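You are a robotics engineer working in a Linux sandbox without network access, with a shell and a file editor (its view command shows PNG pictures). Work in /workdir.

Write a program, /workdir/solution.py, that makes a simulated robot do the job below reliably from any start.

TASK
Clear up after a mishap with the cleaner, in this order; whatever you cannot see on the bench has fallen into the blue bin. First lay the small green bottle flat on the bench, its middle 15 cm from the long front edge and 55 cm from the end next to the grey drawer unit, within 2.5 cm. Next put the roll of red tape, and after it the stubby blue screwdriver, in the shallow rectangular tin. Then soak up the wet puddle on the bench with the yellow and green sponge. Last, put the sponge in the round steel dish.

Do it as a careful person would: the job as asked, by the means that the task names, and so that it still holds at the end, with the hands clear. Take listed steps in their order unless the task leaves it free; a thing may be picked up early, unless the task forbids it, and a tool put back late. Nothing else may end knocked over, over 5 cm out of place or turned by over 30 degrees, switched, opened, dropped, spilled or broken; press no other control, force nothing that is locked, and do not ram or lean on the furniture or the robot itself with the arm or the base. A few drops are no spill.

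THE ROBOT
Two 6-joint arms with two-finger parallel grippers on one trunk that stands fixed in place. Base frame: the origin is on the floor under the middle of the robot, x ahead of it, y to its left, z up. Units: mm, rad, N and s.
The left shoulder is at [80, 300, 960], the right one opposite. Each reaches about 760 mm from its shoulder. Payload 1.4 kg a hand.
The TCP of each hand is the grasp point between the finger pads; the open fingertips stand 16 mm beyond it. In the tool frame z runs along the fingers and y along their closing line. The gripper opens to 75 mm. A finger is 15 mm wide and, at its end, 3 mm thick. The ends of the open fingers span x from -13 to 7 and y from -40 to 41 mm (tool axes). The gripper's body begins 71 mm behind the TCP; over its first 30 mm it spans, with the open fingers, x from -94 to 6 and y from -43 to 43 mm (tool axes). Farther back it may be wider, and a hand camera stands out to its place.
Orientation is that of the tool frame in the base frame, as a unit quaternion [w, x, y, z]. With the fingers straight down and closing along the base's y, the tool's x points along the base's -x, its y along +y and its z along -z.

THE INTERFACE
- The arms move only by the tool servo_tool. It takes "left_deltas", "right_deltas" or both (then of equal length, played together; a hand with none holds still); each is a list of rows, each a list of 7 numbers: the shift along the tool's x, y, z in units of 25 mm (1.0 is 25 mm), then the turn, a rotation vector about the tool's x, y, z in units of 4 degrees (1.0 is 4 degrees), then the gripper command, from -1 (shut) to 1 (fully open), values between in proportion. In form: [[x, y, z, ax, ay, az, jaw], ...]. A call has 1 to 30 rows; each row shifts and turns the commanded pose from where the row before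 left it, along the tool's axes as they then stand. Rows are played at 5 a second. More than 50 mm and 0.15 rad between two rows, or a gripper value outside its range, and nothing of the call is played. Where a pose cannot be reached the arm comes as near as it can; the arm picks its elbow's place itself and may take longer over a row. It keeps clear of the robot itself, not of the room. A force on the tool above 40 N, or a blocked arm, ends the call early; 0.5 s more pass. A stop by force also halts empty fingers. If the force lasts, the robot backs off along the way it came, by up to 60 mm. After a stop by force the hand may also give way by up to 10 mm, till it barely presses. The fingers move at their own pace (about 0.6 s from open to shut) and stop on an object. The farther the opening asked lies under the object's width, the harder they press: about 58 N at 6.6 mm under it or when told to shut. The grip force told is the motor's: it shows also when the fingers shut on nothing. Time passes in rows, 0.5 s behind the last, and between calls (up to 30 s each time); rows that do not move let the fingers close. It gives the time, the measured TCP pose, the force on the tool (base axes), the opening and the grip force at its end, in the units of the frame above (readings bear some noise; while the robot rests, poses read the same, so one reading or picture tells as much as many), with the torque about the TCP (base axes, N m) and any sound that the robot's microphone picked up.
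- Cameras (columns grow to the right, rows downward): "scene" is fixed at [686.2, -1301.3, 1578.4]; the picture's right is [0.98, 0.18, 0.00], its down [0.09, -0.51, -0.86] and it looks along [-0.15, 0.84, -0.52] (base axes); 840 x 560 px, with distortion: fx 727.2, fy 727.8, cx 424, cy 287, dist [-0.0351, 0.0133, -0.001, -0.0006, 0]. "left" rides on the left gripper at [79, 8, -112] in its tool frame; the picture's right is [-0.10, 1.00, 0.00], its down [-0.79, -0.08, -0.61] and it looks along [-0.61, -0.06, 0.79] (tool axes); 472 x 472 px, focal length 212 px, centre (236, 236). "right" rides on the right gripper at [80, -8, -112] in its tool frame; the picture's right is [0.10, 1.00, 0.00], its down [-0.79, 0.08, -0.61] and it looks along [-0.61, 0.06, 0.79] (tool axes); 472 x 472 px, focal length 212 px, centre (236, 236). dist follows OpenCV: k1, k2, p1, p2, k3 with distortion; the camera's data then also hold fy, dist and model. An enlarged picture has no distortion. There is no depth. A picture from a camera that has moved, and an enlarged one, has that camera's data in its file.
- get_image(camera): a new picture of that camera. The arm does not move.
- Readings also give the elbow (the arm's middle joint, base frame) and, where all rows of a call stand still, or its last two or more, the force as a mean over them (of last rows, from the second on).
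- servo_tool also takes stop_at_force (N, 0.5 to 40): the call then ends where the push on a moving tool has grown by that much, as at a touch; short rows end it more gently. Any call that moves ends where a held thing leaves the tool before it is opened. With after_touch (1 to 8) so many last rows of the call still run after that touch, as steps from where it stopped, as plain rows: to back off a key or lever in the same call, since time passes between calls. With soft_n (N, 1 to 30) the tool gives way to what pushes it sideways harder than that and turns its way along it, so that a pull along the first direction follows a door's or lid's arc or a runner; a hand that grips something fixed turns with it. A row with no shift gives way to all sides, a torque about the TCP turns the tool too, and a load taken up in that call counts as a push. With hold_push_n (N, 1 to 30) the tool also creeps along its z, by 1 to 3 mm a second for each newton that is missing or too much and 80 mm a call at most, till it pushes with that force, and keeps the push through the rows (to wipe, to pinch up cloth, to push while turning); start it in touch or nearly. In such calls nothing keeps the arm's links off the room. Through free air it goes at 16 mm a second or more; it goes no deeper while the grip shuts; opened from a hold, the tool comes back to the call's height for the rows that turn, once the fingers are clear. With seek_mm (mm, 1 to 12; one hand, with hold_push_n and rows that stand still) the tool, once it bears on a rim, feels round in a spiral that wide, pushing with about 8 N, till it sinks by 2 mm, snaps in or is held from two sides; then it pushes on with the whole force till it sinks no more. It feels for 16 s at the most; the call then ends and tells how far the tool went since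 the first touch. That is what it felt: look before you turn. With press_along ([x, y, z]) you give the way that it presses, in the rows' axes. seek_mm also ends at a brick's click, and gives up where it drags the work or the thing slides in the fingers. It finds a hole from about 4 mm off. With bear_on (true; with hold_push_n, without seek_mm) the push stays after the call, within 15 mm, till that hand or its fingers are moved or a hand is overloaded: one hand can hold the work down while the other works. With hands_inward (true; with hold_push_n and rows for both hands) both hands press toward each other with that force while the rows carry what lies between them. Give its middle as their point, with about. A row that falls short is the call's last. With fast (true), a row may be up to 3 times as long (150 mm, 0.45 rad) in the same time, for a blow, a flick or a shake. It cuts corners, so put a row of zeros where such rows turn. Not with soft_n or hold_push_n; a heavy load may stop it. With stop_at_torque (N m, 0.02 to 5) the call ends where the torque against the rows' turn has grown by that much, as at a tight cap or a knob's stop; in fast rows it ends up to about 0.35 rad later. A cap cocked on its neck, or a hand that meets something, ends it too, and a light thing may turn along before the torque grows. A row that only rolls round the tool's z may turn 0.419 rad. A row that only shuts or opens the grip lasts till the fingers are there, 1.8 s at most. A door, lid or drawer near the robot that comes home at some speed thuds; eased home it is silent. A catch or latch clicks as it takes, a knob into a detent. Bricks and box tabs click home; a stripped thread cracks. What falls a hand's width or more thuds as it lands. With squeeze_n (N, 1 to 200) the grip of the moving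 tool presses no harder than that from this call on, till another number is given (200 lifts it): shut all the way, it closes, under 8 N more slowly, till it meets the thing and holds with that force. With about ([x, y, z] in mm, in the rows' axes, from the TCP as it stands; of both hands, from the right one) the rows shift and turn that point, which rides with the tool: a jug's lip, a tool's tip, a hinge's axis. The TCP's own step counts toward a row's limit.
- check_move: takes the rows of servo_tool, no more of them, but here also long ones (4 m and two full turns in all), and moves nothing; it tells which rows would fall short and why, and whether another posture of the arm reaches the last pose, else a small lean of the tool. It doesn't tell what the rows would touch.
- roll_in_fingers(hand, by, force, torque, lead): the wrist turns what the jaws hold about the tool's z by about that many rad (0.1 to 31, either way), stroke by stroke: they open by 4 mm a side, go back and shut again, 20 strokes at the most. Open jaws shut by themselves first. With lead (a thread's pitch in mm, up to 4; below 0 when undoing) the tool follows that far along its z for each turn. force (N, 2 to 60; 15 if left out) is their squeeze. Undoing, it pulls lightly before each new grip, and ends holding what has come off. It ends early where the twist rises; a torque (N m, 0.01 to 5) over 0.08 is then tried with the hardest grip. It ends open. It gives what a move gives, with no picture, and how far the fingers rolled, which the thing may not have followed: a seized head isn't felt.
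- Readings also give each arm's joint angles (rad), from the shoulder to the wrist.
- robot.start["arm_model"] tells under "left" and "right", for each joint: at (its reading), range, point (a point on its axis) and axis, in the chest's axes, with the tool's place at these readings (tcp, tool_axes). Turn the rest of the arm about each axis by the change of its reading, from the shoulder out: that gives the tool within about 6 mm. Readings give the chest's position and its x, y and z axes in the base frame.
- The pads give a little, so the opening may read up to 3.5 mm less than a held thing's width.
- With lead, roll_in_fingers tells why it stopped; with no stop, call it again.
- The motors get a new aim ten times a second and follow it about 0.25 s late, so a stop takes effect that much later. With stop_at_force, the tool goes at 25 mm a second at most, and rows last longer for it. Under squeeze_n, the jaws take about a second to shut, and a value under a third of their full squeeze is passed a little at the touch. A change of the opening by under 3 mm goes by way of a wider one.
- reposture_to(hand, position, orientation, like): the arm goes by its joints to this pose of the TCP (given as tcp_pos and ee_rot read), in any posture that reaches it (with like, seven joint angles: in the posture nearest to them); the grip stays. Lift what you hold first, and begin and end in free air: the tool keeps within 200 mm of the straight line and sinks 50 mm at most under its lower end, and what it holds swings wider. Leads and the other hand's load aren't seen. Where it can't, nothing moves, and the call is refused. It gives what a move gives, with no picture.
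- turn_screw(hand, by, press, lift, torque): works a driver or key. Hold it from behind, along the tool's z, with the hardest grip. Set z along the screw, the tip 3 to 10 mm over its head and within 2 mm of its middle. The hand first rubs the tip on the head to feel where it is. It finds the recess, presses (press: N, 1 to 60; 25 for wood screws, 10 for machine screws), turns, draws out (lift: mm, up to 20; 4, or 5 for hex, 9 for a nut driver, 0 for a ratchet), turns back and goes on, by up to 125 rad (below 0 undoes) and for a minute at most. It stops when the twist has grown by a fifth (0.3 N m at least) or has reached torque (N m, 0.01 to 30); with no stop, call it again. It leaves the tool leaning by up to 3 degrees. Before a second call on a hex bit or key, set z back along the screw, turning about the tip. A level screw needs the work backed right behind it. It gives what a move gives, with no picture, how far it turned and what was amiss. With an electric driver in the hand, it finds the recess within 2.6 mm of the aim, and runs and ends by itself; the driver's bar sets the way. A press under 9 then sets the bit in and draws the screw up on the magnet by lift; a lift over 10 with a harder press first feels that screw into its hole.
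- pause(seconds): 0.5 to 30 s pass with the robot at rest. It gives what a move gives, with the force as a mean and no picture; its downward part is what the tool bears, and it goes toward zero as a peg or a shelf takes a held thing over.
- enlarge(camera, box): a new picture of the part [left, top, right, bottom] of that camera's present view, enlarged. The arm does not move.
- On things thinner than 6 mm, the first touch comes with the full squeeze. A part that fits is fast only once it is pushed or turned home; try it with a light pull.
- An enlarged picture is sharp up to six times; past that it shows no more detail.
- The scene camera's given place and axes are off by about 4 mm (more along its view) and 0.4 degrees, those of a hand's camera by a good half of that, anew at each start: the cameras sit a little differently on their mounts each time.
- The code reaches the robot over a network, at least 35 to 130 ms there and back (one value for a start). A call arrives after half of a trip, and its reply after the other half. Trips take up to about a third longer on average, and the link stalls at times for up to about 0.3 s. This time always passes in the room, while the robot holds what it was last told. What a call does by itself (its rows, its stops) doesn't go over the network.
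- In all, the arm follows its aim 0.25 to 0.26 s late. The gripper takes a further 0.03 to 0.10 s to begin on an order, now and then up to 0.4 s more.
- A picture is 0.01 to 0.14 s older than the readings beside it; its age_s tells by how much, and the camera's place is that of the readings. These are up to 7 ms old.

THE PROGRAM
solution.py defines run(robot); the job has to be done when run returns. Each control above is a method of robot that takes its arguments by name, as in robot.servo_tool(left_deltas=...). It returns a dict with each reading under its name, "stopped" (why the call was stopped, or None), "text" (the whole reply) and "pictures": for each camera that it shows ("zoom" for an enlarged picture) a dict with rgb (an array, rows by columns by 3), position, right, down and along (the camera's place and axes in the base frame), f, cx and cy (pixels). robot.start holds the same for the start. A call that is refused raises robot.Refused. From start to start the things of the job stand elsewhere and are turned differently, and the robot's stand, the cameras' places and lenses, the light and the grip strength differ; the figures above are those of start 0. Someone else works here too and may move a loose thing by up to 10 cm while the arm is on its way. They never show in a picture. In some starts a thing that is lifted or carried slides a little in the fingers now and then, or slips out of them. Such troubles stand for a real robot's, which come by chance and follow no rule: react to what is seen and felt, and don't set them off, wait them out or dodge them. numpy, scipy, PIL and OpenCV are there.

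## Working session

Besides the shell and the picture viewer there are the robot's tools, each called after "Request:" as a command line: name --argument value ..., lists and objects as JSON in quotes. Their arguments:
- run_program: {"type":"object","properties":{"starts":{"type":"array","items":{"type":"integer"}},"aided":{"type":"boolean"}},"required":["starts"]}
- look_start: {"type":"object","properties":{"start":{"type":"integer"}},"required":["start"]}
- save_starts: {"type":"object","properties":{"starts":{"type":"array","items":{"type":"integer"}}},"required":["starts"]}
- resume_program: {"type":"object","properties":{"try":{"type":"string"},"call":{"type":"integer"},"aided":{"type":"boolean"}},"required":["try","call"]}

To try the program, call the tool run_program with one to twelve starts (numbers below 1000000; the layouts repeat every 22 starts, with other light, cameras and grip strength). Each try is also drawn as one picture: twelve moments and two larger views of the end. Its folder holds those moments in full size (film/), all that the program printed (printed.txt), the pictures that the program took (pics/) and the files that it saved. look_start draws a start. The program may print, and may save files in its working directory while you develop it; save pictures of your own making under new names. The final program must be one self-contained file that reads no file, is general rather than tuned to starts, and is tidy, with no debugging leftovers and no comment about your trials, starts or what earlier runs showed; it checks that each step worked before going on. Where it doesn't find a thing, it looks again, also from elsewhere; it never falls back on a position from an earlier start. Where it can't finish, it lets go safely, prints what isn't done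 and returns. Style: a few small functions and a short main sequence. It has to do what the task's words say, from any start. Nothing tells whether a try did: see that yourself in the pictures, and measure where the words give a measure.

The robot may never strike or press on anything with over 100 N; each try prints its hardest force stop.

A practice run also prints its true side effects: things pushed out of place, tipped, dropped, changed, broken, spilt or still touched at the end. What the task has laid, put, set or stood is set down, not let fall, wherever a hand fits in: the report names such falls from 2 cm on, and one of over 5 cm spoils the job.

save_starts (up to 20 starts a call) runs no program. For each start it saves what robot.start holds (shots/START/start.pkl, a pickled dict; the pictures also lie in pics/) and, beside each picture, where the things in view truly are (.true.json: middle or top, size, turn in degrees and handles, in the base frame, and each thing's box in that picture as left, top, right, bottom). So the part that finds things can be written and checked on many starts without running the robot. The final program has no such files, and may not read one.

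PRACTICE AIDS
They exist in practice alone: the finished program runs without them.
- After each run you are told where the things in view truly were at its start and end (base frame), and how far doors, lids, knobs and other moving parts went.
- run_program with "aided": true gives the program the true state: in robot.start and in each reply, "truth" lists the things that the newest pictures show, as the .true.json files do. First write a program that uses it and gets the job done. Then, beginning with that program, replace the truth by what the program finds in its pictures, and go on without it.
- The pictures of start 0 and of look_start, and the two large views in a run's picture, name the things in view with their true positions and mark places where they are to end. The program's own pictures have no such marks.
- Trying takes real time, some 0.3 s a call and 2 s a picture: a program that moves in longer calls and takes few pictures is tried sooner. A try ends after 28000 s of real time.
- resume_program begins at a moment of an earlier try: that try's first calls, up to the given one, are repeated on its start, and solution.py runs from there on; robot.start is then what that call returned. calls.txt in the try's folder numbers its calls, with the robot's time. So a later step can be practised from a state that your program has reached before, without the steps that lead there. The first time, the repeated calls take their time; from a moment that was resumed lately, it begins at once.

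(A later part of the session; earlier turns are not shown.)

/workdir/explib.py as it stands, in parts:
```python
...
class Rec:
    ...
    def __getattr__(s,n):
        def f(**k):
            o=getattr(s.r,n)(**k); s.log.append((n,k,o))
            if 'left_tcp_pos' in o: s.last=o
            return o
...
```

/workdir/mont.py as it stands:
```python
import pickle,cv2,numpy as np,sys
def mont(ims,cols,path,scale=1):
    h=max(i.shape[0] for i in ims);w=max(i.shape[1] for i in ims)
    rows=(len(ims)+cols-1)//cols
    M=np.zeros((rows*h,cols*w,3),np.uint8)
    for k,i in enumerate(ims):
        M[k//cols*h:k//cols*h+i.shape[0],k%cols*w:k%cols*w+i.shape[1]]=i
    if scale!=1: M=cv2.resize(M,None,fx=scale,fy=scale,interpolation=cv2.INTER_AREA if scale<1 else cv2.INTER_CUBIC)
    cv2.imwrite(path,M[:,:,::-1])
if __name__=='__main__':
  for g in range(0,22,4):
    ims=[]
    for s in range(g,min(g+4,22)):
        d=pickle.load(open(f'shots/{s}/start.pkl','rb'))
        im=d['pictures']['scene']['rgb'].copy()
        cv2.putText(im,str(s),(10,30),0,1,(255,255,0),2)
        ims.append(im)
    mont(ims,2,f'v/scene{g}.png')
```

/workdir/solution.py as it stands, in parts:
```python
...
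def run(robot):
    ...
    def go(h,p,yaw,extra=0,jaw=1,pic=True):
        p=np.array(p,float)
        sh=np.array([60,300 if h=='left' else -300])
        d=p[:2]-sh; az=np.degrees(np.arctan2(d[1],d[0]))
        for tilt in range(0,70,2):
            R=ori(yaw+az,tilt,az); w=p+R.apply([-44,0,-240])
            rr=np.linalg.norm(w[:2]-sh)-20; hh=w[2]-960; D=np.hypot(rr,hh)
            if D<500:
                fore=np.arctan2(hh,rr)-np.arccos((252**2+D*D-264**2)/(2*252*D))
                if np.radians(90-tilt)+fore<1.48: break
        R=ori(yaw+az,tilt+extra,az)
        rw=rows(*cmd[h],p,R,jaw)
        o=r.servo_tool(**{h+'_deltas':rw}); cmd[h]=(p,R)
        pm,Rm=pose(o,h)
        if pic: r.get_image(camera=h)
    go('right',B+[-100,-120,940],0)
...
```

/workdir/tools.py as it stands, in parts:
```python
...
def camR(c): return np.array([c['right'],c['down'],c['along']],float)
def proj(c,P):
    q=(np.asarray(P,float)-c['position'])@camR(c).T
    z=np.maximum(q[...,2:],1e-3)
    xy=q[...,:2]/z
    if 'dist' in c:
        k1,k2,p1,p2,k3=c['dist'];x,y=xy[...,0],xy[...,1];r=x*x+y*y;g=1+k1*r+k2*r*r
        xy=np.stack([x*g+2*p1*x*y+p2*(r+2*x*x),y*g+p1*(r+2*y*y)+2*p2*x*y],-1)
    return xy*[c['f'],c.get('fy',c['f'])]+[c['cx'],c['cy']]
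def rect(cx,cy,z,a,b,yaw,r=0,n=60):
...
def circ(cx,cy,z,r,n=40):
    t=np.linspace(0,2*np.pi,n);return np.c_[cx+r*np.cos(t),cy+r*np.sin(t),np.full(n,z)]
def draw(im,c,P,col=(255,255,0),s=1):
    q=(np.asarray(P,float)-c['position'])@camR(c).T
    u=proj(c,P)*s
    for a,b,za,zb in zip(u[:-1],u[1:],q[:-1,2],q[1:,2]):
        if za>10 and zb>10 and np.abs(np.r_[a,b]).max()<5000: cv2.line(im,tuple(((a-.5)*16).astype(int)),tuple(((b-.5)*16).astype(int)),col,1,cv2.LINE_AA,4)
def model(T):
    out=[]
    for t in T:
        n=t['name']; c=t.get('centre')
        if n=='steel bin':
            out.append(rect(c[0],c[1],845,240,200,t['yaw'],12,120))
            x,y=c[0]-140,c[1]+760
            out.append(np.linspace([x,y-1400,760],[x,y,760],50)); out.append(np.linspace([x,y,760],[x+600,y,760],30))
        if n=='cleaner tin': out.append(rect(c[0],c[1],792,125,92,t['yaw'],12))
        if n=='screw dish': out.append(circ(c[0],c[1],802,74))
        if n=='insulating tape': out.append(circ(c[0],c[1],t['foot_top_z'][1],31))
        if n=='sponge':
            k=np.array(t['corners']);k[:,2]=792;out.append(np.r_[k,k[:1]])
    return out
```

```bash
cd /workdir; cat > truepose.py <<'E'
from tools import *
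from scipy.optimize import least_squares
from scipy.ndimage import map_coordinates
def pose(r,h):
    q=r[h+'_ee_rot']; return np.array(r[h+'_tcp_pos'],float),Rot.from_quat([q[1],q[2],q[3],q[0]])
def moved(c,tcp,x):
    R=Rot.from_rotvec(np.radians(x[3:]))
    d=dict(c); d['position']=tcp+x[:3]+R.apply(c['position']-tcp)
    for k in ('right','down','along'): d[k]=R.apply(c[k])
    return d
def handmask(h):
    m=np.zeros((472,472),np.uint8)
    P=np.array([[186,195],[176,195],[68,305],[130,400],[130,472],[340,472],[340,380],[392,305],[298,203],[284,203],[284,298],[186,298]])
    if h=='left': P[:,0]=472-P[:,0]
    cv2.fillPoly(m,[P],1); return m
def fit(c,tcp,h,curves):
    lab=cv2.GaussianBlur(cv2.cvtColor(c['rgb'],cv2.COLOR_RGB2LAB).astype(np.float32),(0,0),0.8)
    lab[...,0]=np.log(lab[...,0]+20)*60
    hm=handmask(h)
    P=np.concatenate([(k[1:]+k[:-1])/2 for k in curves]);D=np.concatenate([k[1:]-k[:-1] for k in curves]);D/=np.linalg.norm(D,axis=1)[:,None]
    gx=cv2.Sobel(lab,cv2.CV_32F,1,0)/8;gy=cv2.Sobel(lab,cv2.CV_32F,0,1)/8
    def uvn(x):
        d=moved(c,tcp,x);u=proj(d,P);t=proj(d,P+D)-u;t/=np.linalg.norm(t,axis=1)[:,None]+1e-9
        z=(P-d['position'])@d['along']
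        ok=(z>30)&(u.min(1)>4)&(u.max(1)<468)
        ui=np.clip(u,0,471).astype(int);ok&=hm[ui[:,1],ui[:,0]]==0
        return u,np.c_[-t[:,1],t[:,0]],ok
    def score(x):
        u,n,ok=uvn(x);ui=np.clip(u,0,471).astype(int)
        g=np.linalg.norm(gx[ui[:,1],ui[:,0]]*n[:,:1]+gy[ui[:,1],ui[:,0]]*n[:,1:],axis=1)
        return (np.minimum(g,12)*ok).sum()-0.5*((x[:3]/3)**2).sum()
    rng=np.random.default_rng(0);best=None
    X=rng.normal(size=(500,6))*[3,3,3,2.5,2.5,2.5];S=np.array([score(x) for x in X])
    for x in X[np.argsort(-S)[:8]]:
        for w in (10,7,5,3,2,2):
            u,n,ok=uvn(x);s=np.arange(-w,w+.1,.25)
            q=u[ok,None]+n[ok,None]*s[:,None]-.5
            g=np.sqrt(sum((map_coordinates(gx[...,k],[q[...,1],q[...,0]],order=1)*n[ok,:1]+map_coordinates(gy[...,k],[q[...,1],q[...,0]],order=1)*n[ok,1:])**2 for k in range(3)))
            j=(g*np.exp(-.5*(s/w)**2)).argmax(1);tg=u[ok]+n[ok]*s[j,None];wt=np.minimum(g.max(1),10)/10
            f=lambda x:np.r_[wt*((proj(moved(c,tcp,x),P[ok])-tg)*n[ok]).sum(1),x[:3]/12,x[3:]/10]
            r=least_squares(f,x,loss='cauchy',f_scale=max(w/4,.7),max_nfev=6);x=r.x
        sc=score(x)
        if best is None or sc>best[0]: best=(sc,x,np.sqrt(np.diag(np.linalg.inv(r.jac.T@r.jac))))
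    return best
def model2(T):
    out=[]
    for t in T:
        n=t['name']; c=t.get('centre')
        if n=='steel bin':
            out.append(rect(c[0],c[1],844,239,199,t['yaw'],12,120))
            x,y=c[0]-140,c[1]+760
            out.append(np.linspace([x,y-1400,760],[x,y,760],150)); out.append(np.linspace([x,y,760],[x+600,y,760],60))
        if n=='cleaner tin': out.append(rect(c[0],c[1],791.5,124,91,t['yaw'],12))
        if n=='screw dish': out.append(circ(c[0],c[1],801.5,74,60))
        if n=='insulating tape': out+= [circ(c[0],c[1],t['foot_top_z'][1],31,30),circ(c[0],c[1],t['foot_top_z'][1],19,20)]
        if n=='sponge':
            k=np.array(t['corners'])[:,:2];e=max([k[1]-k[0],k[2]-k[1]],key=np.linalg.norm);out.append(rect(c[0],c[1],791,90,60,np.degrees(np.arctan2(e[1],e[0])),8,40))
    return out
if __name__=='__main__':
    import sys
    res={}
    for s in sys.argv[1:]:
        L=pickle.load(open(f'runs/{s}/log.pkl','rb'));T=L[0][2]['truth'];ims=[];last=L[0][2];res[s]=[]
        print(s)
        for i,(n,k,o) in enumerate(L):
            if 'left_tcp_pos' in o: last=o
            if n=='get_image' and k['camera']!='scene':
                h=k['camera'];c=o['pictures'][h];tcp,R=pose(last,h)
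                sc,x,sd=fit(c,tcp,h,model2(T)); res[s].append((h,last[h+'_joint angles'],tcp,R,x,sd))
                print(' ',h[0],i,x[:3].round(0),x[3:].round(1),'tool',R.inv().apply(x[3:]).round(1),'sd',sd[:3].max().round(1))
                im=c['rgb'].copy()
                for P in model2(T): draw(im,moved(c,tcp,x),P)
                cv2.putText(im,str(i),(10,30),0,1,(255,255,0),2);ims.append(im[:330])
        mont(ims,5,f'v/tp_{s}.png',0.8)
        pickle.dump(res[s],open(f'v/tp_{s}.pkl','wb'))
E
export OMP_NUM_THREADS=1 OPENBLAS_NUM_THREADS=1; (python3 truepose.py 004_start1 004_start4 004_start6 > v/o1.txt &  python3 truepose.py 004_start7 004_start9 004_start16 > v/o2.txt; wait); cat v/o1.txt | head -54
```

```text
004_start1
  r 2 [-5. -3. -7.] [1.3 2.7 1.5] tool [-1.4  2.7 -1.4] sd 0.4
  r 4 [-5. -5. -5.] [-1.6  3.3  1.3] tool [ 0.4  3.6 -1.3] sd 0.3
  r 6 [-3. -3. -8.] [-0.5  4.7  1.9] tool [ 4.6  1.5 -1.7] sd 0.4
  r 8 [-2. -4. -5.] [-0.1  4.8  1.7] tool [ 4.5  1.7 -1.6] sd 0.3
  r 10 [-5. -5. -9.] [-1.8  3.8  1. ] tool [ 0.4  4.2 -1.3] sd 0.3
  r 12 [ -1. -10.  -7.] [-0.6  4.2  1.2] tool [-4.2  0.8 -1.1] sd 0.7
  r 14 [-13.  -6. -10.] [-1.1 -2.5  1.4] tool [ 2.5  0.7 -1.5] sd 0.5
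  r 16 [-11. -14. -10.] [ 1.2 -1.6  1.3] tool [-0.6 -2.  -1.2] sd 0.7
  r 18 [ 5. -6. -0.] [-2.6  6.5 -0.5] tool [3.9 5.7 1.1] sd 0.6
  r 21 [ -6.   9. -10.] [2.8 2.1 1.7] tool [-2.2  2.9 -1.3] sd 0.8
  r 23 [ 2.  6. 19.] [6.4 3.2 1.3] tool [-4.8  5.4 -0.8] sd 1.5
  l 25 [-4.  8. -3.] [ 2.1  1.5 -2.1] tool [-1.   2.1  2.3] sd 1.0
  l 27 [ 14.   6. -11.] [ 2.   4.1 -4.4] tool [1.5 4.6 4.2] sd 1.4
  l 29 [-3.  5.  3.] [ 3.3  0.3 -2.3] tool [-2.9  1.6  2.3] sd 0.6
  l 31 [-2. -0. -1.] [ 0.7  3.3 -2.4] tool [-0.4  3.2  2.4] sd 0.7
  l 33 [-2. -7.  3.] [-1.8  3.7 -2.3] tool [0.4 4.1 2.3] sd 0.8
  l 35 [-2. -1.  1.] [-8.8  1.5 -3.5] tool [6.6 6.  3.4] sd 8.4
004_start4
  r 2 [ -1.  -1. -11.] [ 1.2 -3.8 -0.8] tool [-0.6 -3.9  0.8] sd 0.5
  r 4 [-3.  5. -6.] [ 0.6 -3.3 -1. ] tool [ 0.9 -3.3  0.9] sd 0.3
  r 6 [ 1.  1. -5.] [ 0.2 -2.2 -0.5] tool [-2.1 -0.9  0.5] sd 0.3
  r 8 [ 1. -1. -6.] [ 0.6 -2.  -0.7] tool [-2.  -0.5  0.7] sd 0.2
  r 10 [-2.  5. -3.] [ 0.5 -3.2 -1.1] tool [ 1.1 -3.2  0.7] sd 0.4
  r 12 [-2.  6. -6.] [ 1.  -1.8 -1.2] tool [ 1.9 -0.8  1.2] sd 1.0
  r 14 [-14.   7. -12.] [ 0.6 -8.7 -0.7] tool [ 8.7 -0.2  0.7] sd 0.4
  r 16 [ 1. 11. -5.] [ 0.8 -0.7 -0.6] tool [ 0.2 -1.   0.6] sd 0.6
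  r 18 [-8.  8. -7.] [ 0.5 -2.  -2.8] tool [ 0.  -2.6  2.2] sd 1.4
  r 21 [ 1. -5. -8.] [ 0.4 -3.  -1. ] tool [-1.2 -2.7  1.1] sd 1.0
  r 23 [-1. -3. -7.] [-0.5 -4.  -0.8] tool [-0.8 -3.9  0.9] sd 1.3
  l 25 [-1.  2. -7.] [ 0.9  1.3 -3.3] tool [-0.3  1.5  3.3] sd 0.8
  l 27 [18.  6. -7.] [ 1.5  5.7 -5.4] tool [1.3 5.9 5.3] sd 1.4
  l 29 [ 1.  5. -6.] [ 1.   1.5 -3.4] tool [-0.4  1.7  3.4] sd 0.7
  l 31 [ 0. -1. -5.] [-0.8  2.3 -3.3] tool [0.5 2.4 3.3] sd 0.7
  l 33 [ 2. -8. -4.] [-1.7  2.3 -3.2] tool [0.3 2.8 3.2] sd 0.6
  l 35 [ 1. -1. -1.] [-9.   0.8 -3.8] tool [6.2 6.6 3.8] sd 9.9
004_start6
  r 2 [-10.  -3.  -2.] [ 0.9 -3.1  0.9] tool [-0.5 -3.2 -0.9] sd 0.5
  r 4 [-10.  -2.  -0.] [ 0.5 -2.5  0.8] tool [ 0.3 -2.5 -0.9] sd 0.4
  r 6 [-4.  8.  3.] [ 0.1 -1.5  1.3] tool [-1.4 -0.4 -1.4] sd 0.3
  r 8 [-4.  5.  3.] [ 1.9 -1.4  0.8] tool [-2.1  1.1 -0.8] sd 0.3
  r 10 [-1. -3.  0.] [0.3 0.1 1. ] tool [-0.7 -0.  -0.8] sd 0.4
  r 12 [-1. -5.  2.] [ 0.7 -1.4  0.2] tool [ 1.4 -0.7 -0.2] sd 0.7
  r 14 [-6. -6.  2.] [ 0.5 -3.9  0.6] tool [ 3.9 -0.6 -0.7] sd 0.5
  r 16 [-3. -4. -2.] [-0.  -0.6  1.1] tool [-0.3 -0.4 -1.2] sd 0.8
  r 18 [-10.   3.  -1.] [-0.1 -0.7  1.1] tool [-0.3 -0.3 -1.2] sd 3.0
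  r 21 [-11.   0.   1.] [ 0.  -3.1  1.1] tool [-1.  -3.  -0.9] sd 1.0
  r 23 [-10.   3.   3.] [-0.8 -3.6  1.2] tool [-0.4 -3.7 -1.2] sd 0.8
  l 25 [-7. -1.  3.] [ 0.3 -2.9  1.7] tool [-1.3 -2.7 -1.5] sd 1.0
  l 27 [15.  2. -2.] [-1.2  1.2 -1.5] tool [1.9 0.7 1. ] sd 1.9
  l 29 [-5. -5.  4.] [ 1.2 -3.9  1.1] tool [-2.4 -3.3 -1.1] sd 1.0
  l 31 [-2. -1.  2.] [ 0.3 -1.4  1.2] tool [-0.2 -1.4 -1.2] sd 1.0
  l 33 [-0. -2.  2.] [ 0.8 -0.4  1.4] tool [-0.6 -0.7 -1.3] sd 0.9
  l 35 [-1.  0.  2.] [-0.5 -1.9  0.6] tool [ 1.6 -1.2 -0.7] sd 0.7
```

View /workdir/v/tp_004_start6.png

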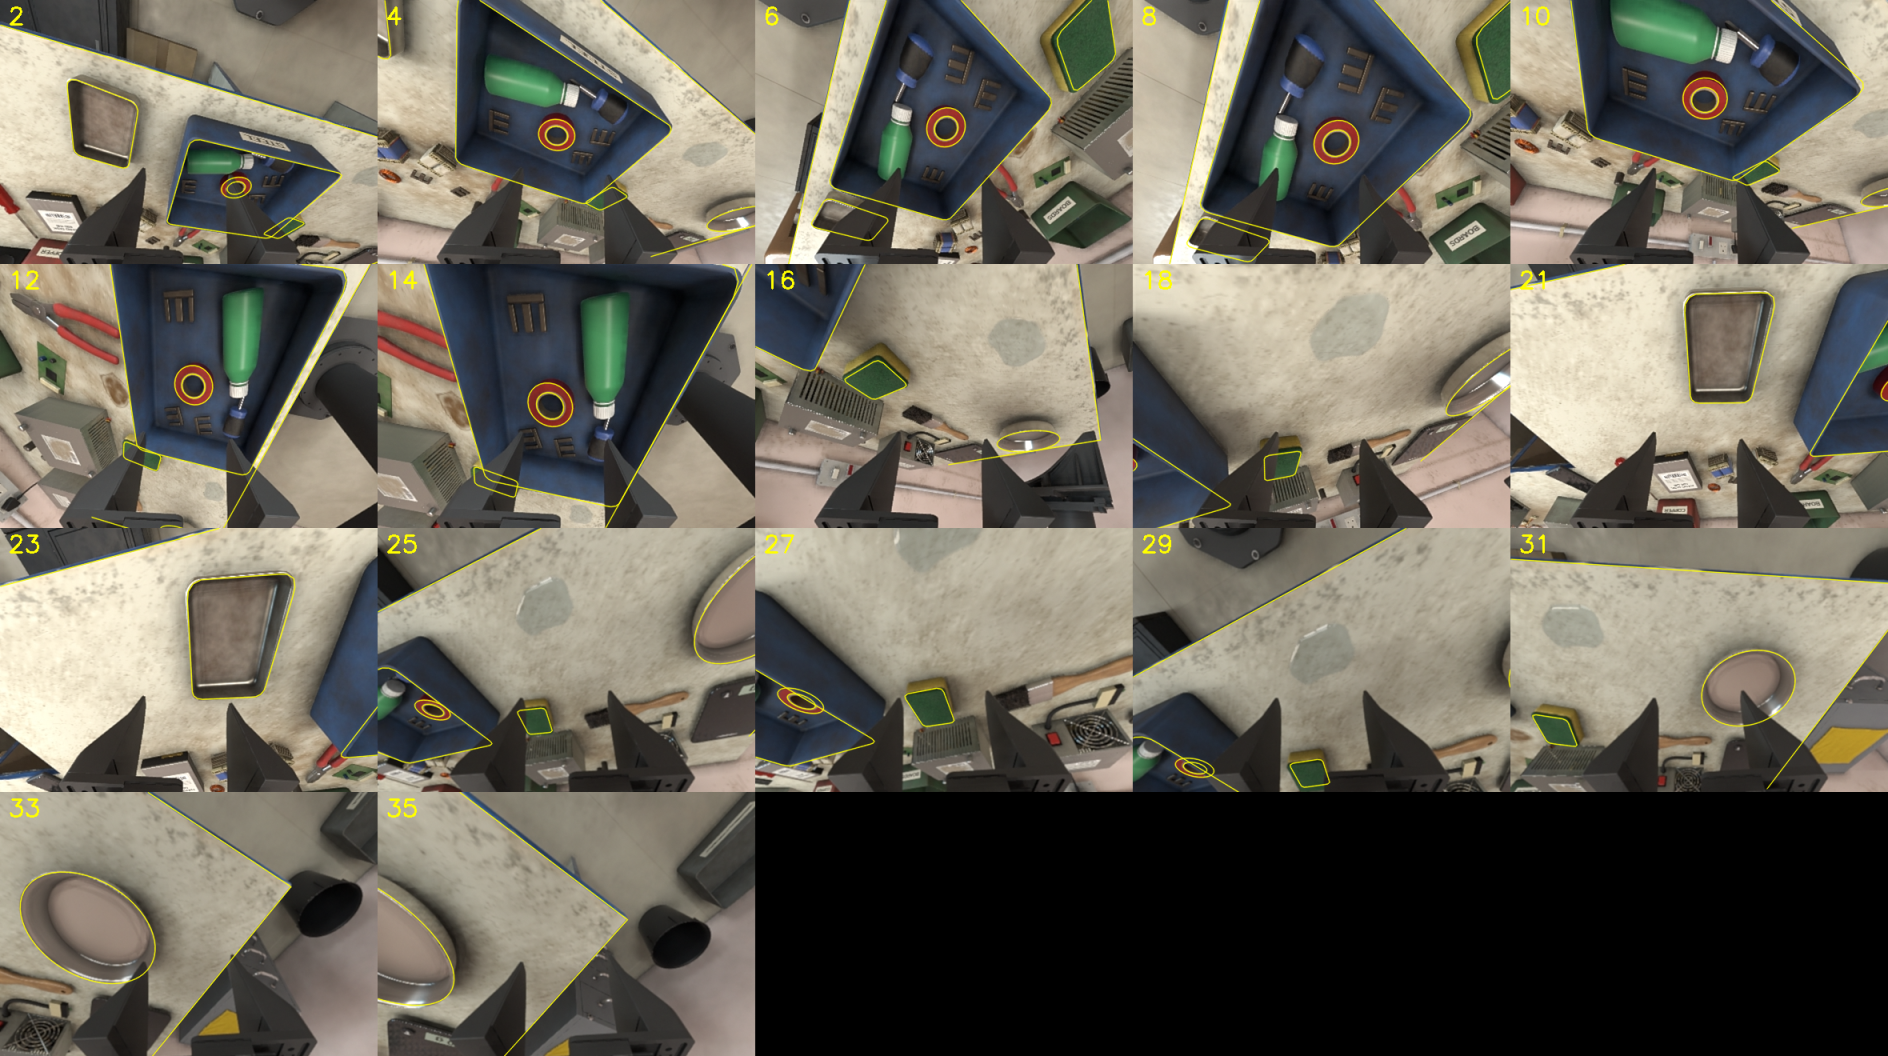

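```bash
cd /workdir; python3 - <<'E'
from truepose import *
ims=[]
for s in ['004_start4']:
    L=pickle.load(open(f'runs/{s}/log.pkl','rb'));T=L[0][2]['truth']
    res=pickle.load(open(f'v/tp_{s}.pkl','rb'))
    for i,j in ((12,5),(14,6)):
        c=L[i][2]['pictures']['right'];h,q,tcp,R,x,sd=res[j]
        im=cv2.resize(c['rgb'],None,fx=2,fy=2,interpolation=cv2.INTER_CUBIC)
        for P in model2(T): draw(im,moved(c,tcp,x),P,s=2)
        ims.append(im[:680]); print(q,tcp)
mont(ims,2,'v/a.png')
E
cat v/o2.txt | cut -c1-60 | awk 'NR%18<10 && NR%18>0'
```

```text
[0.496, 0.576, 0.0, 1.23, 1.189, 1.578, -1.121] [ 459.6 -130.2  942. ]
[0.494, 0.744, 0.0, 1.189, 1.204, 1.574, -1.129] [ 458.8 -130.8  883.5]
004_start7
  r 2 [-3. -3. -4.] [-0.1 -1.1  2.1] tool [-0.2 -1.1 -2.1] s
  r 4 [-3.  0. -3.] [-1.5 -0.7  1.6] tool [ 1.1 -0.3 -2. ] s
  r 6 [-2. -0. -4.] [-0.4  0.5  2.3] tool [ 0.5  0.3 -2.3] s
  r 8 [-2. -2. -3.] [0.1 0.5 2.1] tool [ 0.4  0.6 -2. ] sd 0
  r 10 [-3. -1. -3.] [-2.1 -0.3  0.8] tool [ 1.4  0.1 -1.8] 
  r 12 [ 2.  0. -3.] [-0.9  0.1  1.5] tool [-0.2  0.4 -1.7] 
  r 14 [-0. -2. -3.] [-0.7 -0.7  1.5] tool [ 0.7  0.3 -1.6] 
  r 16 [ 4. -4. -6.] [-1.8  0.5  1.8] tool [ 0.   1.4 -2.2] 
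004_start9
  r 2 [-6. -4. -2.] [ 1.9 -0.3  1.7] tool [-1.9 -0.3 -1.8] s
  r 4 [-6. -4. -0.] [-0.3  1.1  1.7] tool [-0.3  1.1 -1.7] s
  r 6 [-3.  0.  0.] [0.4 2.  2.2] tool [ 1.7  1.3 -2.1] sd 0
  r 8 [-2. -1.  1.] [0.6 2.3 2.1] tool [ 1.9  1.4 -2. ] sd 0
  r 10 [-7. -3. -2.] [-1.   1.5  1.5] tool [ 0.1  1.7 -1.6] 
  r 12 [ 7. -5. -1.] [0.2 5.3 1.8] tool [-5.4  0.  -1.6] sd 
  r 14 [-10.  -2.  -4.] [-1.  -3.1  1. ] tool [ 3.2  0.8 -1.
  r 16 [ 2. -7. -5.] [-1.6  2.4  2.1] tool [-1.   2.9 -1.9] 
004_start16
  r 2 [-7. -1. -7.] [-0.9 -1.3  0.4] tool [ 0.7 -1.4 -0.4] s
  r 4 [-7.  1. -3.] [-1.7 -1.  -0.4] tool [ 1.8 -0.7  0. ] s
  r 6 [-3.  5. -4.] [-1.8 -0.1  0.1] tool [ 0.4 -1.7 -0.3] s
  r 8 [ 3.  3. -2.] [-1.5  3.2 -0.1] tool [ 3.4 -0.7  0.1] s
  r 10 [-6.  0. -4.] [-1.7 -0.3 -0.8] tool [ 1.9 -0.1  0.1] 
  r 12 [-2. -3. -2.] [-1.1 -0.4 -0.3] tool [0.6 1.1 0.1] sd 
  r 14 [ 2. -2. -2.] [-1.1  1.2  0.1] tool [-1.   1.3 -0.2] 
  r 16 [-3.  1. -5.] [-1.4 -0.7 -0.7] tool [1.7 0.2 0.1] sd 
```

View /workdir/v/a.png

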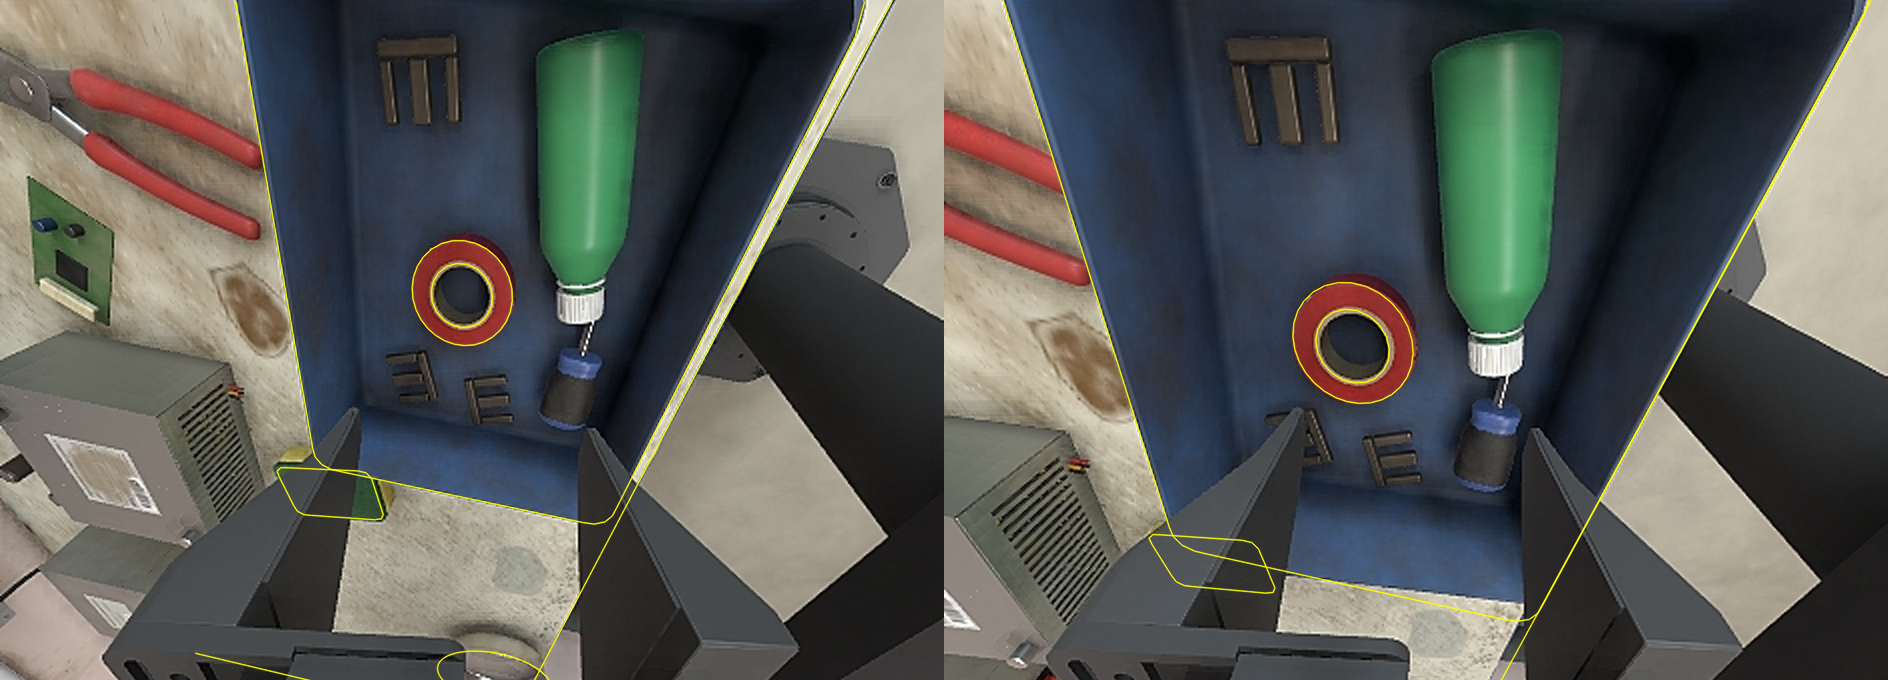

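```bash
cd /workdir; cat > slam.py <<'E'
from truepose import *
import time
BZ=760.
class View:
    def __init__(s,c,tcp,h):
        s.c=c;s.tcp=tcp;s.h=h;s.err=np.zeros(6);s.rgb=c['rgb']
    def frame(s,err=None):
        e=s.err if err is None else err
        R=Rot.from_rotvec(np.radians(e[3:])).as_matrix()
        return s.tcp+e[:3]+R@(s.c['position']-s.tcp),camR(s.c)@R.T
    def project(s,P,err=None):
        p,A=s.frame(err);q=(P-p)@A.T
        return q[...,:2]/np.maximum(q[...,2:],1)*s.c['f']+[s.c['cx'],s.c['cy']]
    def lift(s,uv,z=BZ,err=None):
        p,A=s.frame(err);d=np.c_[(uv-[s.c['cx'],s.c['cy']])/s.c['f'],np.ones(len(uv))]@A
        return p+d*((z-p[2])/np.minimum(d[:,2:],-1e-3))
def features(v,res=1.0):
    p,_=v.frame();r=min(2.0*(p[2]-BZ),450)
    g=np.arange(-r,r,res);X,Y=np.meshgrid(g+p[0],g+p[1]);P=np.dstack([X,Y,np.full_like(X,BZ)])
    uv=(v.project(P)-.5).astype(np.float32)
    rgb=cv2.remap(v.rgb,uv,None,cv2.INTER_CUBIC).astype(np.float32)
    ok=cv2.remap(1-handmask(v.h),uv,None,cv2.INTER_NEAREST)>0
    ok&=np.hypot(X-p[0],Y-p[1])<r
    gray=rgb.mean(2); ref=np.percentile(v.rgb.mean(2)[:200],90)
    ok&=gray>0.45*ref
    ok=cv2.erode(ok.astype(np.uint8),np.ones((7,7)))
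    w=ok.astype(np.float32)
    mean=cv2.GaussianBlur(gray*w,(0,0),10/res)/(cv2.GaussianBlur(w,(0,0),10/res)+1e-3)
    hp=np.clip(128+w*900*(gray-mean)/(mean+10),0,255).astype(np.uint8)
    sift=cv2.SIFT_create(2500,contrastThreshold=0.02)
    kp=sift.detect(hp,ok)
    kp=list({k.pt:k for k in kp}.values())
    for k in kp:k.angle=0
    kp,des=sift.compute(hp,kp)
    xy=np.array([k.pt for k in kp])*res+p[:2]-r
    v.xy=xy;v.uv=v.project(np.c_[xy,np.full(len(xy),BZ)]);v.des=des;v.hp=hp
def match(a,b):
    near=(np.linalg.norm(a.xy[:,None]-b.xy,axis=2)<70).astype(np.uint8)
    m=[x[0] for x in cv2.BFMatcher().knnMatch(a.des,b.des,2,mask=near) if len(x)==2 and x[0].distance<.8*x[1].distance]
    if len(m)<12:return None
    i,j=np.array([(x.queryIdx,x.trainIdx) for x in m]).T
    H,inl=cv2.findHomography(a.xy[i],b.xy[j],cv2.RANSAC,2.0)
    if H is None or inl.sum()<12:return None
    k=np.flatnonzero(inl)
    return a.uv[i[k]],b.uv[j[k]]
def adjust(V,M):
    def f(x):
        x=x.reshape(-1,6)
        out=[(x/[5,5,5,3,3,3]).ravel()]
        for (i,j),(ua,ub) in M.items():
            k=max(1,len(ua)//40)
            d=(V[j].project(V[i].lift(ua[::k],err=x[i]),x[j])-ub[::k]).ravel()
            out.append(d/(1+d*d/4)**.25)
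        return np.concatenate(out)
    r=least_squares(f,np.zeros(6*len(V)),max_nfev=15)
    for v,e in zip(V,r.x.reshape(-1,6)):v.err=e
    return np.median(np.abs(r.fun))
def load(s):
    L=pickle.load(open(f'runs/{s}/log.pkl','rb'));V=[];last=L[0][2]
    for i,(n,k,o) in enumerate(L):
        if 'left_tcp_pos' in o: last=o
        if n=='get_image' and k['camera']!='scene':
            h=k['camera'];V.append(View(o['pictures'][h],pose(last,h)[0],h));V[-1].i=i
    return L,V
if __name__=='__main__':
  import sys
  for s in sys.argv[1:]:
    L,V=load(s);t=time.time()
    for v in V:features(v)
    t1=time.time()
    M={(i,j):match(V[i],V[j]) for i in range(len(V)) for j in range(i)};M={k:m for k,m in M.items() if m is not None}
    t2=time.time();print(s,adjust(V,M),t1-t,t2-t1,time.time()-t2)
    res=pickle.load(open(f'v/tp_{s}.pkl','rb'))
    for k,v in enumerate(V):
        print(v.h[0],v.i,len(v.xy),sum(len(m[0]) for ij,m in M.items() if k in ij),v.err[:3].round(0),v.err[3:].round(1),' vs ',res[k][4][:3].round(0),res[k][4][3:].round(1))
    ims=[]
    for v in V:
        im=v.rgb.copy()
        for P in model2(L[0][2]['truth']): draw(im,moved(v.c,v.tcp,v.err),P)
        ims.append(im[:330])
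    mont(ims,5,f'v/sl_{s}.png',0.8)
E
export OMP_NUM_THREADS=1 OPENBLAS_NUM_THREADS=1; (python3 slam.py 004_start1 > v/o1.txt &  python3 slam.py 004_start4 > v/o2.txt; wait); cat v/o1.txt v/o2.txt
```

```text
004_start1 0.17216424883497994 17.585999011993408 29.2835214138031 31.63789415359497
r 2 2036 1630 [-1. -2. -1.] [1.3 4.5 1.3]  vs  [-5. -3. -7.] [1.3 2.7 1.5]
r 4 1874 3118 [-0. -7. -1.] [-0.7  4.5  1.3]  vs  [-5. -5. -5.] [-1.6  3.3  1.3]
r 6 1365 731 [-2. -1. -4.] [-0.2  4.7  1.7]  vs  [-3. -3. -8.] [-0.5  4.7  1.9]
r 8 731 451 [-3. -3. -9.] [1.4 3.2 1.3]  vs  [-2. -4. -5.] [-0.1  4.8  1.7]
r 10 1088 1852 [-0. -7. -7.] [-1.   4.6  1.3]  vs  [-5. -5. -9.] [-1.8  3.8  1. ]
r 12 1393 1307 [ 1. -7. -4.] [-1.1  4.5  1.3]  vs  [ -1. -10.  -7.] [-0.6  4.2  1.2]
r 14 792 423 [ 2. -7. -4.] [-0.7  4.4  1.4]  vs  [-13.  -6. -10.] [-1.1 -2.5  1.4]
r 16 2089 3443 [  5. -13.  -8.] [-3.4  3.6  1.6]  vs  [-11. -14. -10.] [ 1.2 -1.6  1.3]
r 18 1691 3043 [  1. -11.  -8.] [-3.1  3.7  1.8]  vs  [ 5. -6. -0.] [-2.6  6.5 -0.5]
r 21 2037 1638 [-0.  6. -6.] [3.2 4.2 1.6]  vs  [ -6.   9. -10.] [2.8 2.1 1.7]
r 23 1981 1532 [ 0.  9. -5.] [3.6 4.  1.6]  vs  [ 2.  6. 19.] [6.4 3.2 1.3]
l 25 2072 3725 [-0. 12.  2.] [ 2.2  2.6 -2.2]  vs  [-4.  8. -3.] [ 2.1  1.5 -2.1]
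l 27 1760 2635 [ 1. 13. -2.] [ 3.   2.5 -1.9]  vs  [ 14.   6. -11.] [ 2.   4.1 -4.4]
l 29 1801 3258 [ 1. 11.  2.] [ 2.1  2.5 -2.5]  vs  [-3.  5.  3.] [ 3.3  0.3 -2.3]
l 31 2022 3208 [-2.  6.  4.] [ 0.7  3.2 -2.5]  vs  [-2. -0. -1.] [ 0.7  3.3 -2.4]
l 33 1922 1297 [-2.  2.  3.] [-1.1  3.2 -2.4]  vs  [-2. -7.  3.] [-1.8  3.7 -2.3]
l 35 1197 815 [ 0. -1.  3.] [-1.8  2.7 -2.5]  vs  [-2. -1.  1.] [-8.8  1.5 -3.5]
004_start4 0.17171274799154052 15.863523960113525 33.60766530036926 25.955078125
r 2 2007 1890 [ 0. -3. -4.] [ 0.5 -2.4 -0.9]  vs  [ -1.  -1. -11.] [ 1.2 -3.8 -0.8]
r 4 2033 3184 [-0.  1. -2.] [ 0.8 -2.  -0.9]  vs  [-3.  5. -6.] [ 0.6 -3.3 -1. ]
r 6 1529 823 [ 0. -1. -2.] [ 0.6 -2.2 -0.6]  vs  [ 1.  1. -5.] [ 0.2 -2.2 -0.5]
r 8 824 450 [ 0. -2. -3.] [ 0.5 -2.4 -0.8]  vs  [ 1. -1. -6.] [ 0.6 -2.  -0.7]
r 10 1838 2561 [ 0.  0. -1.] [ 0.8 -2.  -1. ]  vs  [-2.  5. -3.] [ 0.5 -3.2 -1.1]
r 12 2006 2218 [-1.  1. -2.] [ 0.9 -1.7 -0.8]  vs  [-2.  6. -6.] [ 1.  -1.8 -1.2]
r 14 781 309 [ 2. -1. -7.] [ 1.5 -1.7  0.1]  vs  [-14.   7. -12.] [ 0.6 -8.7 -0.7]
r 16 1967 2982 [-2.  6. -2.] [ 1.1 -1.2 -0.6]  vs  [ 1. 11. -5.] [ 0.8 -0.7 -0.6]
r 18 1860 3078 [-2.  5. -4.] [ 0.9 -1.6 -0.6]  vs  [-8.  8. -7.] [ 0.5 -2.  -2.8]
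r 21 2000 1171 [ 2. -9. -3.] [ 0.1 -2.3 -0.9]  vs  [ 1. -5. -8.] [ 0.4 -3.  -1. ]
r 23 1893 1206 [ 2. -9. -5.] [-0.1 -2.3 -0.7]  vs  [-1. -3. -7.] [-0.5 -4.  -0.8]
l 25 2070 3994 [ 1.  5. -1.] [ 0.9  2.5 -3.2]  vs  [-1.  2. -7.] [ 0.9  1.3 -3.3]
l 27 1960 3583 [ 2.  7. -3.] [ 1.4  2.5 -3.1]  vs  [18.  6. -7.] [ 1.5  5.7 -5.4]
l 29 1884 3738 [ 1.  4. -2.] [ 0.9  2.6 -3.4]  vs  [ 1.  5. -6.] [ 1.   1.5 -3.4]
l 31 2061 3446 [-2.  2. -1.] [-0.8  2.3 -3.3]  vs  [ 0. -1. -5.] [-0.8  2.3 -3.3]
l 33 1906 1623 [-2. -2. -1.] [-2.1  1.8 -3.2]  vs  [ 2. -8. -4.] [-1.7  2.3 -3.2]
l 35 1201 856 [-1. -3. -2.] [-2.6  1.2 -3.2]  vs  [ 1. -1. -1.] [-9.   0.8 -3.8]
```

```bash
cd /workdir
cat > cache.py <<'E'
from slam import *
import sys
for s in sys.argv[1:]:
    L,V=load(s)
    for v in V:features(v,1.5)
    M={(i,j):match(V[i],V[j]) for i in range(len(V)) for j in range(i) if np.linalg.norm(V[i].tcp-V[j].tcp)<350};M={k:m for k,m in M.items() if m is not None}
    adjust(V,M)
    pickle.dump(([(v.h,v.i,v.c,v.tcp,v.err) for v in V],L[0][2]['truth']),open(f'v/c_{s}.pkl','wb'))
    print(s,[sum(len(m[0]) for ij,m in M.items() if k in ij) for k in range(len(V))])
E
export OMP_NUM_THREADS=1 OPENBLAS_NUM_THREADS=1; (python3 cache.py 004_start1 004_start4 004_start6 &  python3 cache.py 004_start7 004_start9 004_start16; wait)
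python3 - <<'E'
from slam import *
ims=[]
for s in [1,4,6,7,9,16]:
    D,T=pickle.load(open(f'v/c_004_start{s}.pkl','rb'));T={t['name']:t for t in T}
    V={}
    for h,i,c,tcp,err in D: V[i]=View(c,tcp,h);V[i].err=err
    B=np.array(T['steel bin']['centre'])
    T['puddle']={'centre':B+[-70,300,0]}
    for n,i,z in [('cleaner bottle',12,786),('stubby screwdriver',8,780),('stubby screwdriver',4,780),('insulating tape',8,783),('cleaner tin',21,792),('sponge',25,792),('puddle',25,760),('screw dish',31,802)]:
        c=T[n]['centre'];g=np.arange(-100,100,.85);X,Y=np.meshgrid(g+c[0],c[1]-g)
        uv=(V[i].project(np.dstack([X,Y,X*0+z]))-.5).astype(np.float32)
        ims.append(cv2.remap(V[i].rgb,uv,None,cv2.INTER_CUBIC))
mont(ims,8,'v/a.png')
E
```

```text
004_start7 [470, 1240, 338, 179, 715, 834, 213, 1620, 1481, 667, 554, 1816, 1020, 1505, 1508, 357, 199]
004_start9 [636, 1862, 514, 281, 1505, 1235, 259, 2203, 1757, 772, 678, 2139, 1472, 1557, 1667, 408, 267]
004_start16 [643, 1298, 271, 193, 798, 452, 170, 1694, 1482, 1040, 936, 1761, 1136, 1337, 1737, 446, 230]
004_start1 [576, 1546, 367, 225, 917, 839, 218, 1869, 1589, 787, 700, 2208, 1374, 1562, 2016, 692, 369]
004_start4 [446, 1115, 218, 89, 900, 828, 72, 1380, 1257, 450, 416, 2366, 1615, 1766, 1968, 806, 352]
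004_start6 [652, 1666, 389, 264, 1199, 1138, 173, 2418, 2135, 647, 535, 2740, 1639, 2033, 2034, 342, 182]
```

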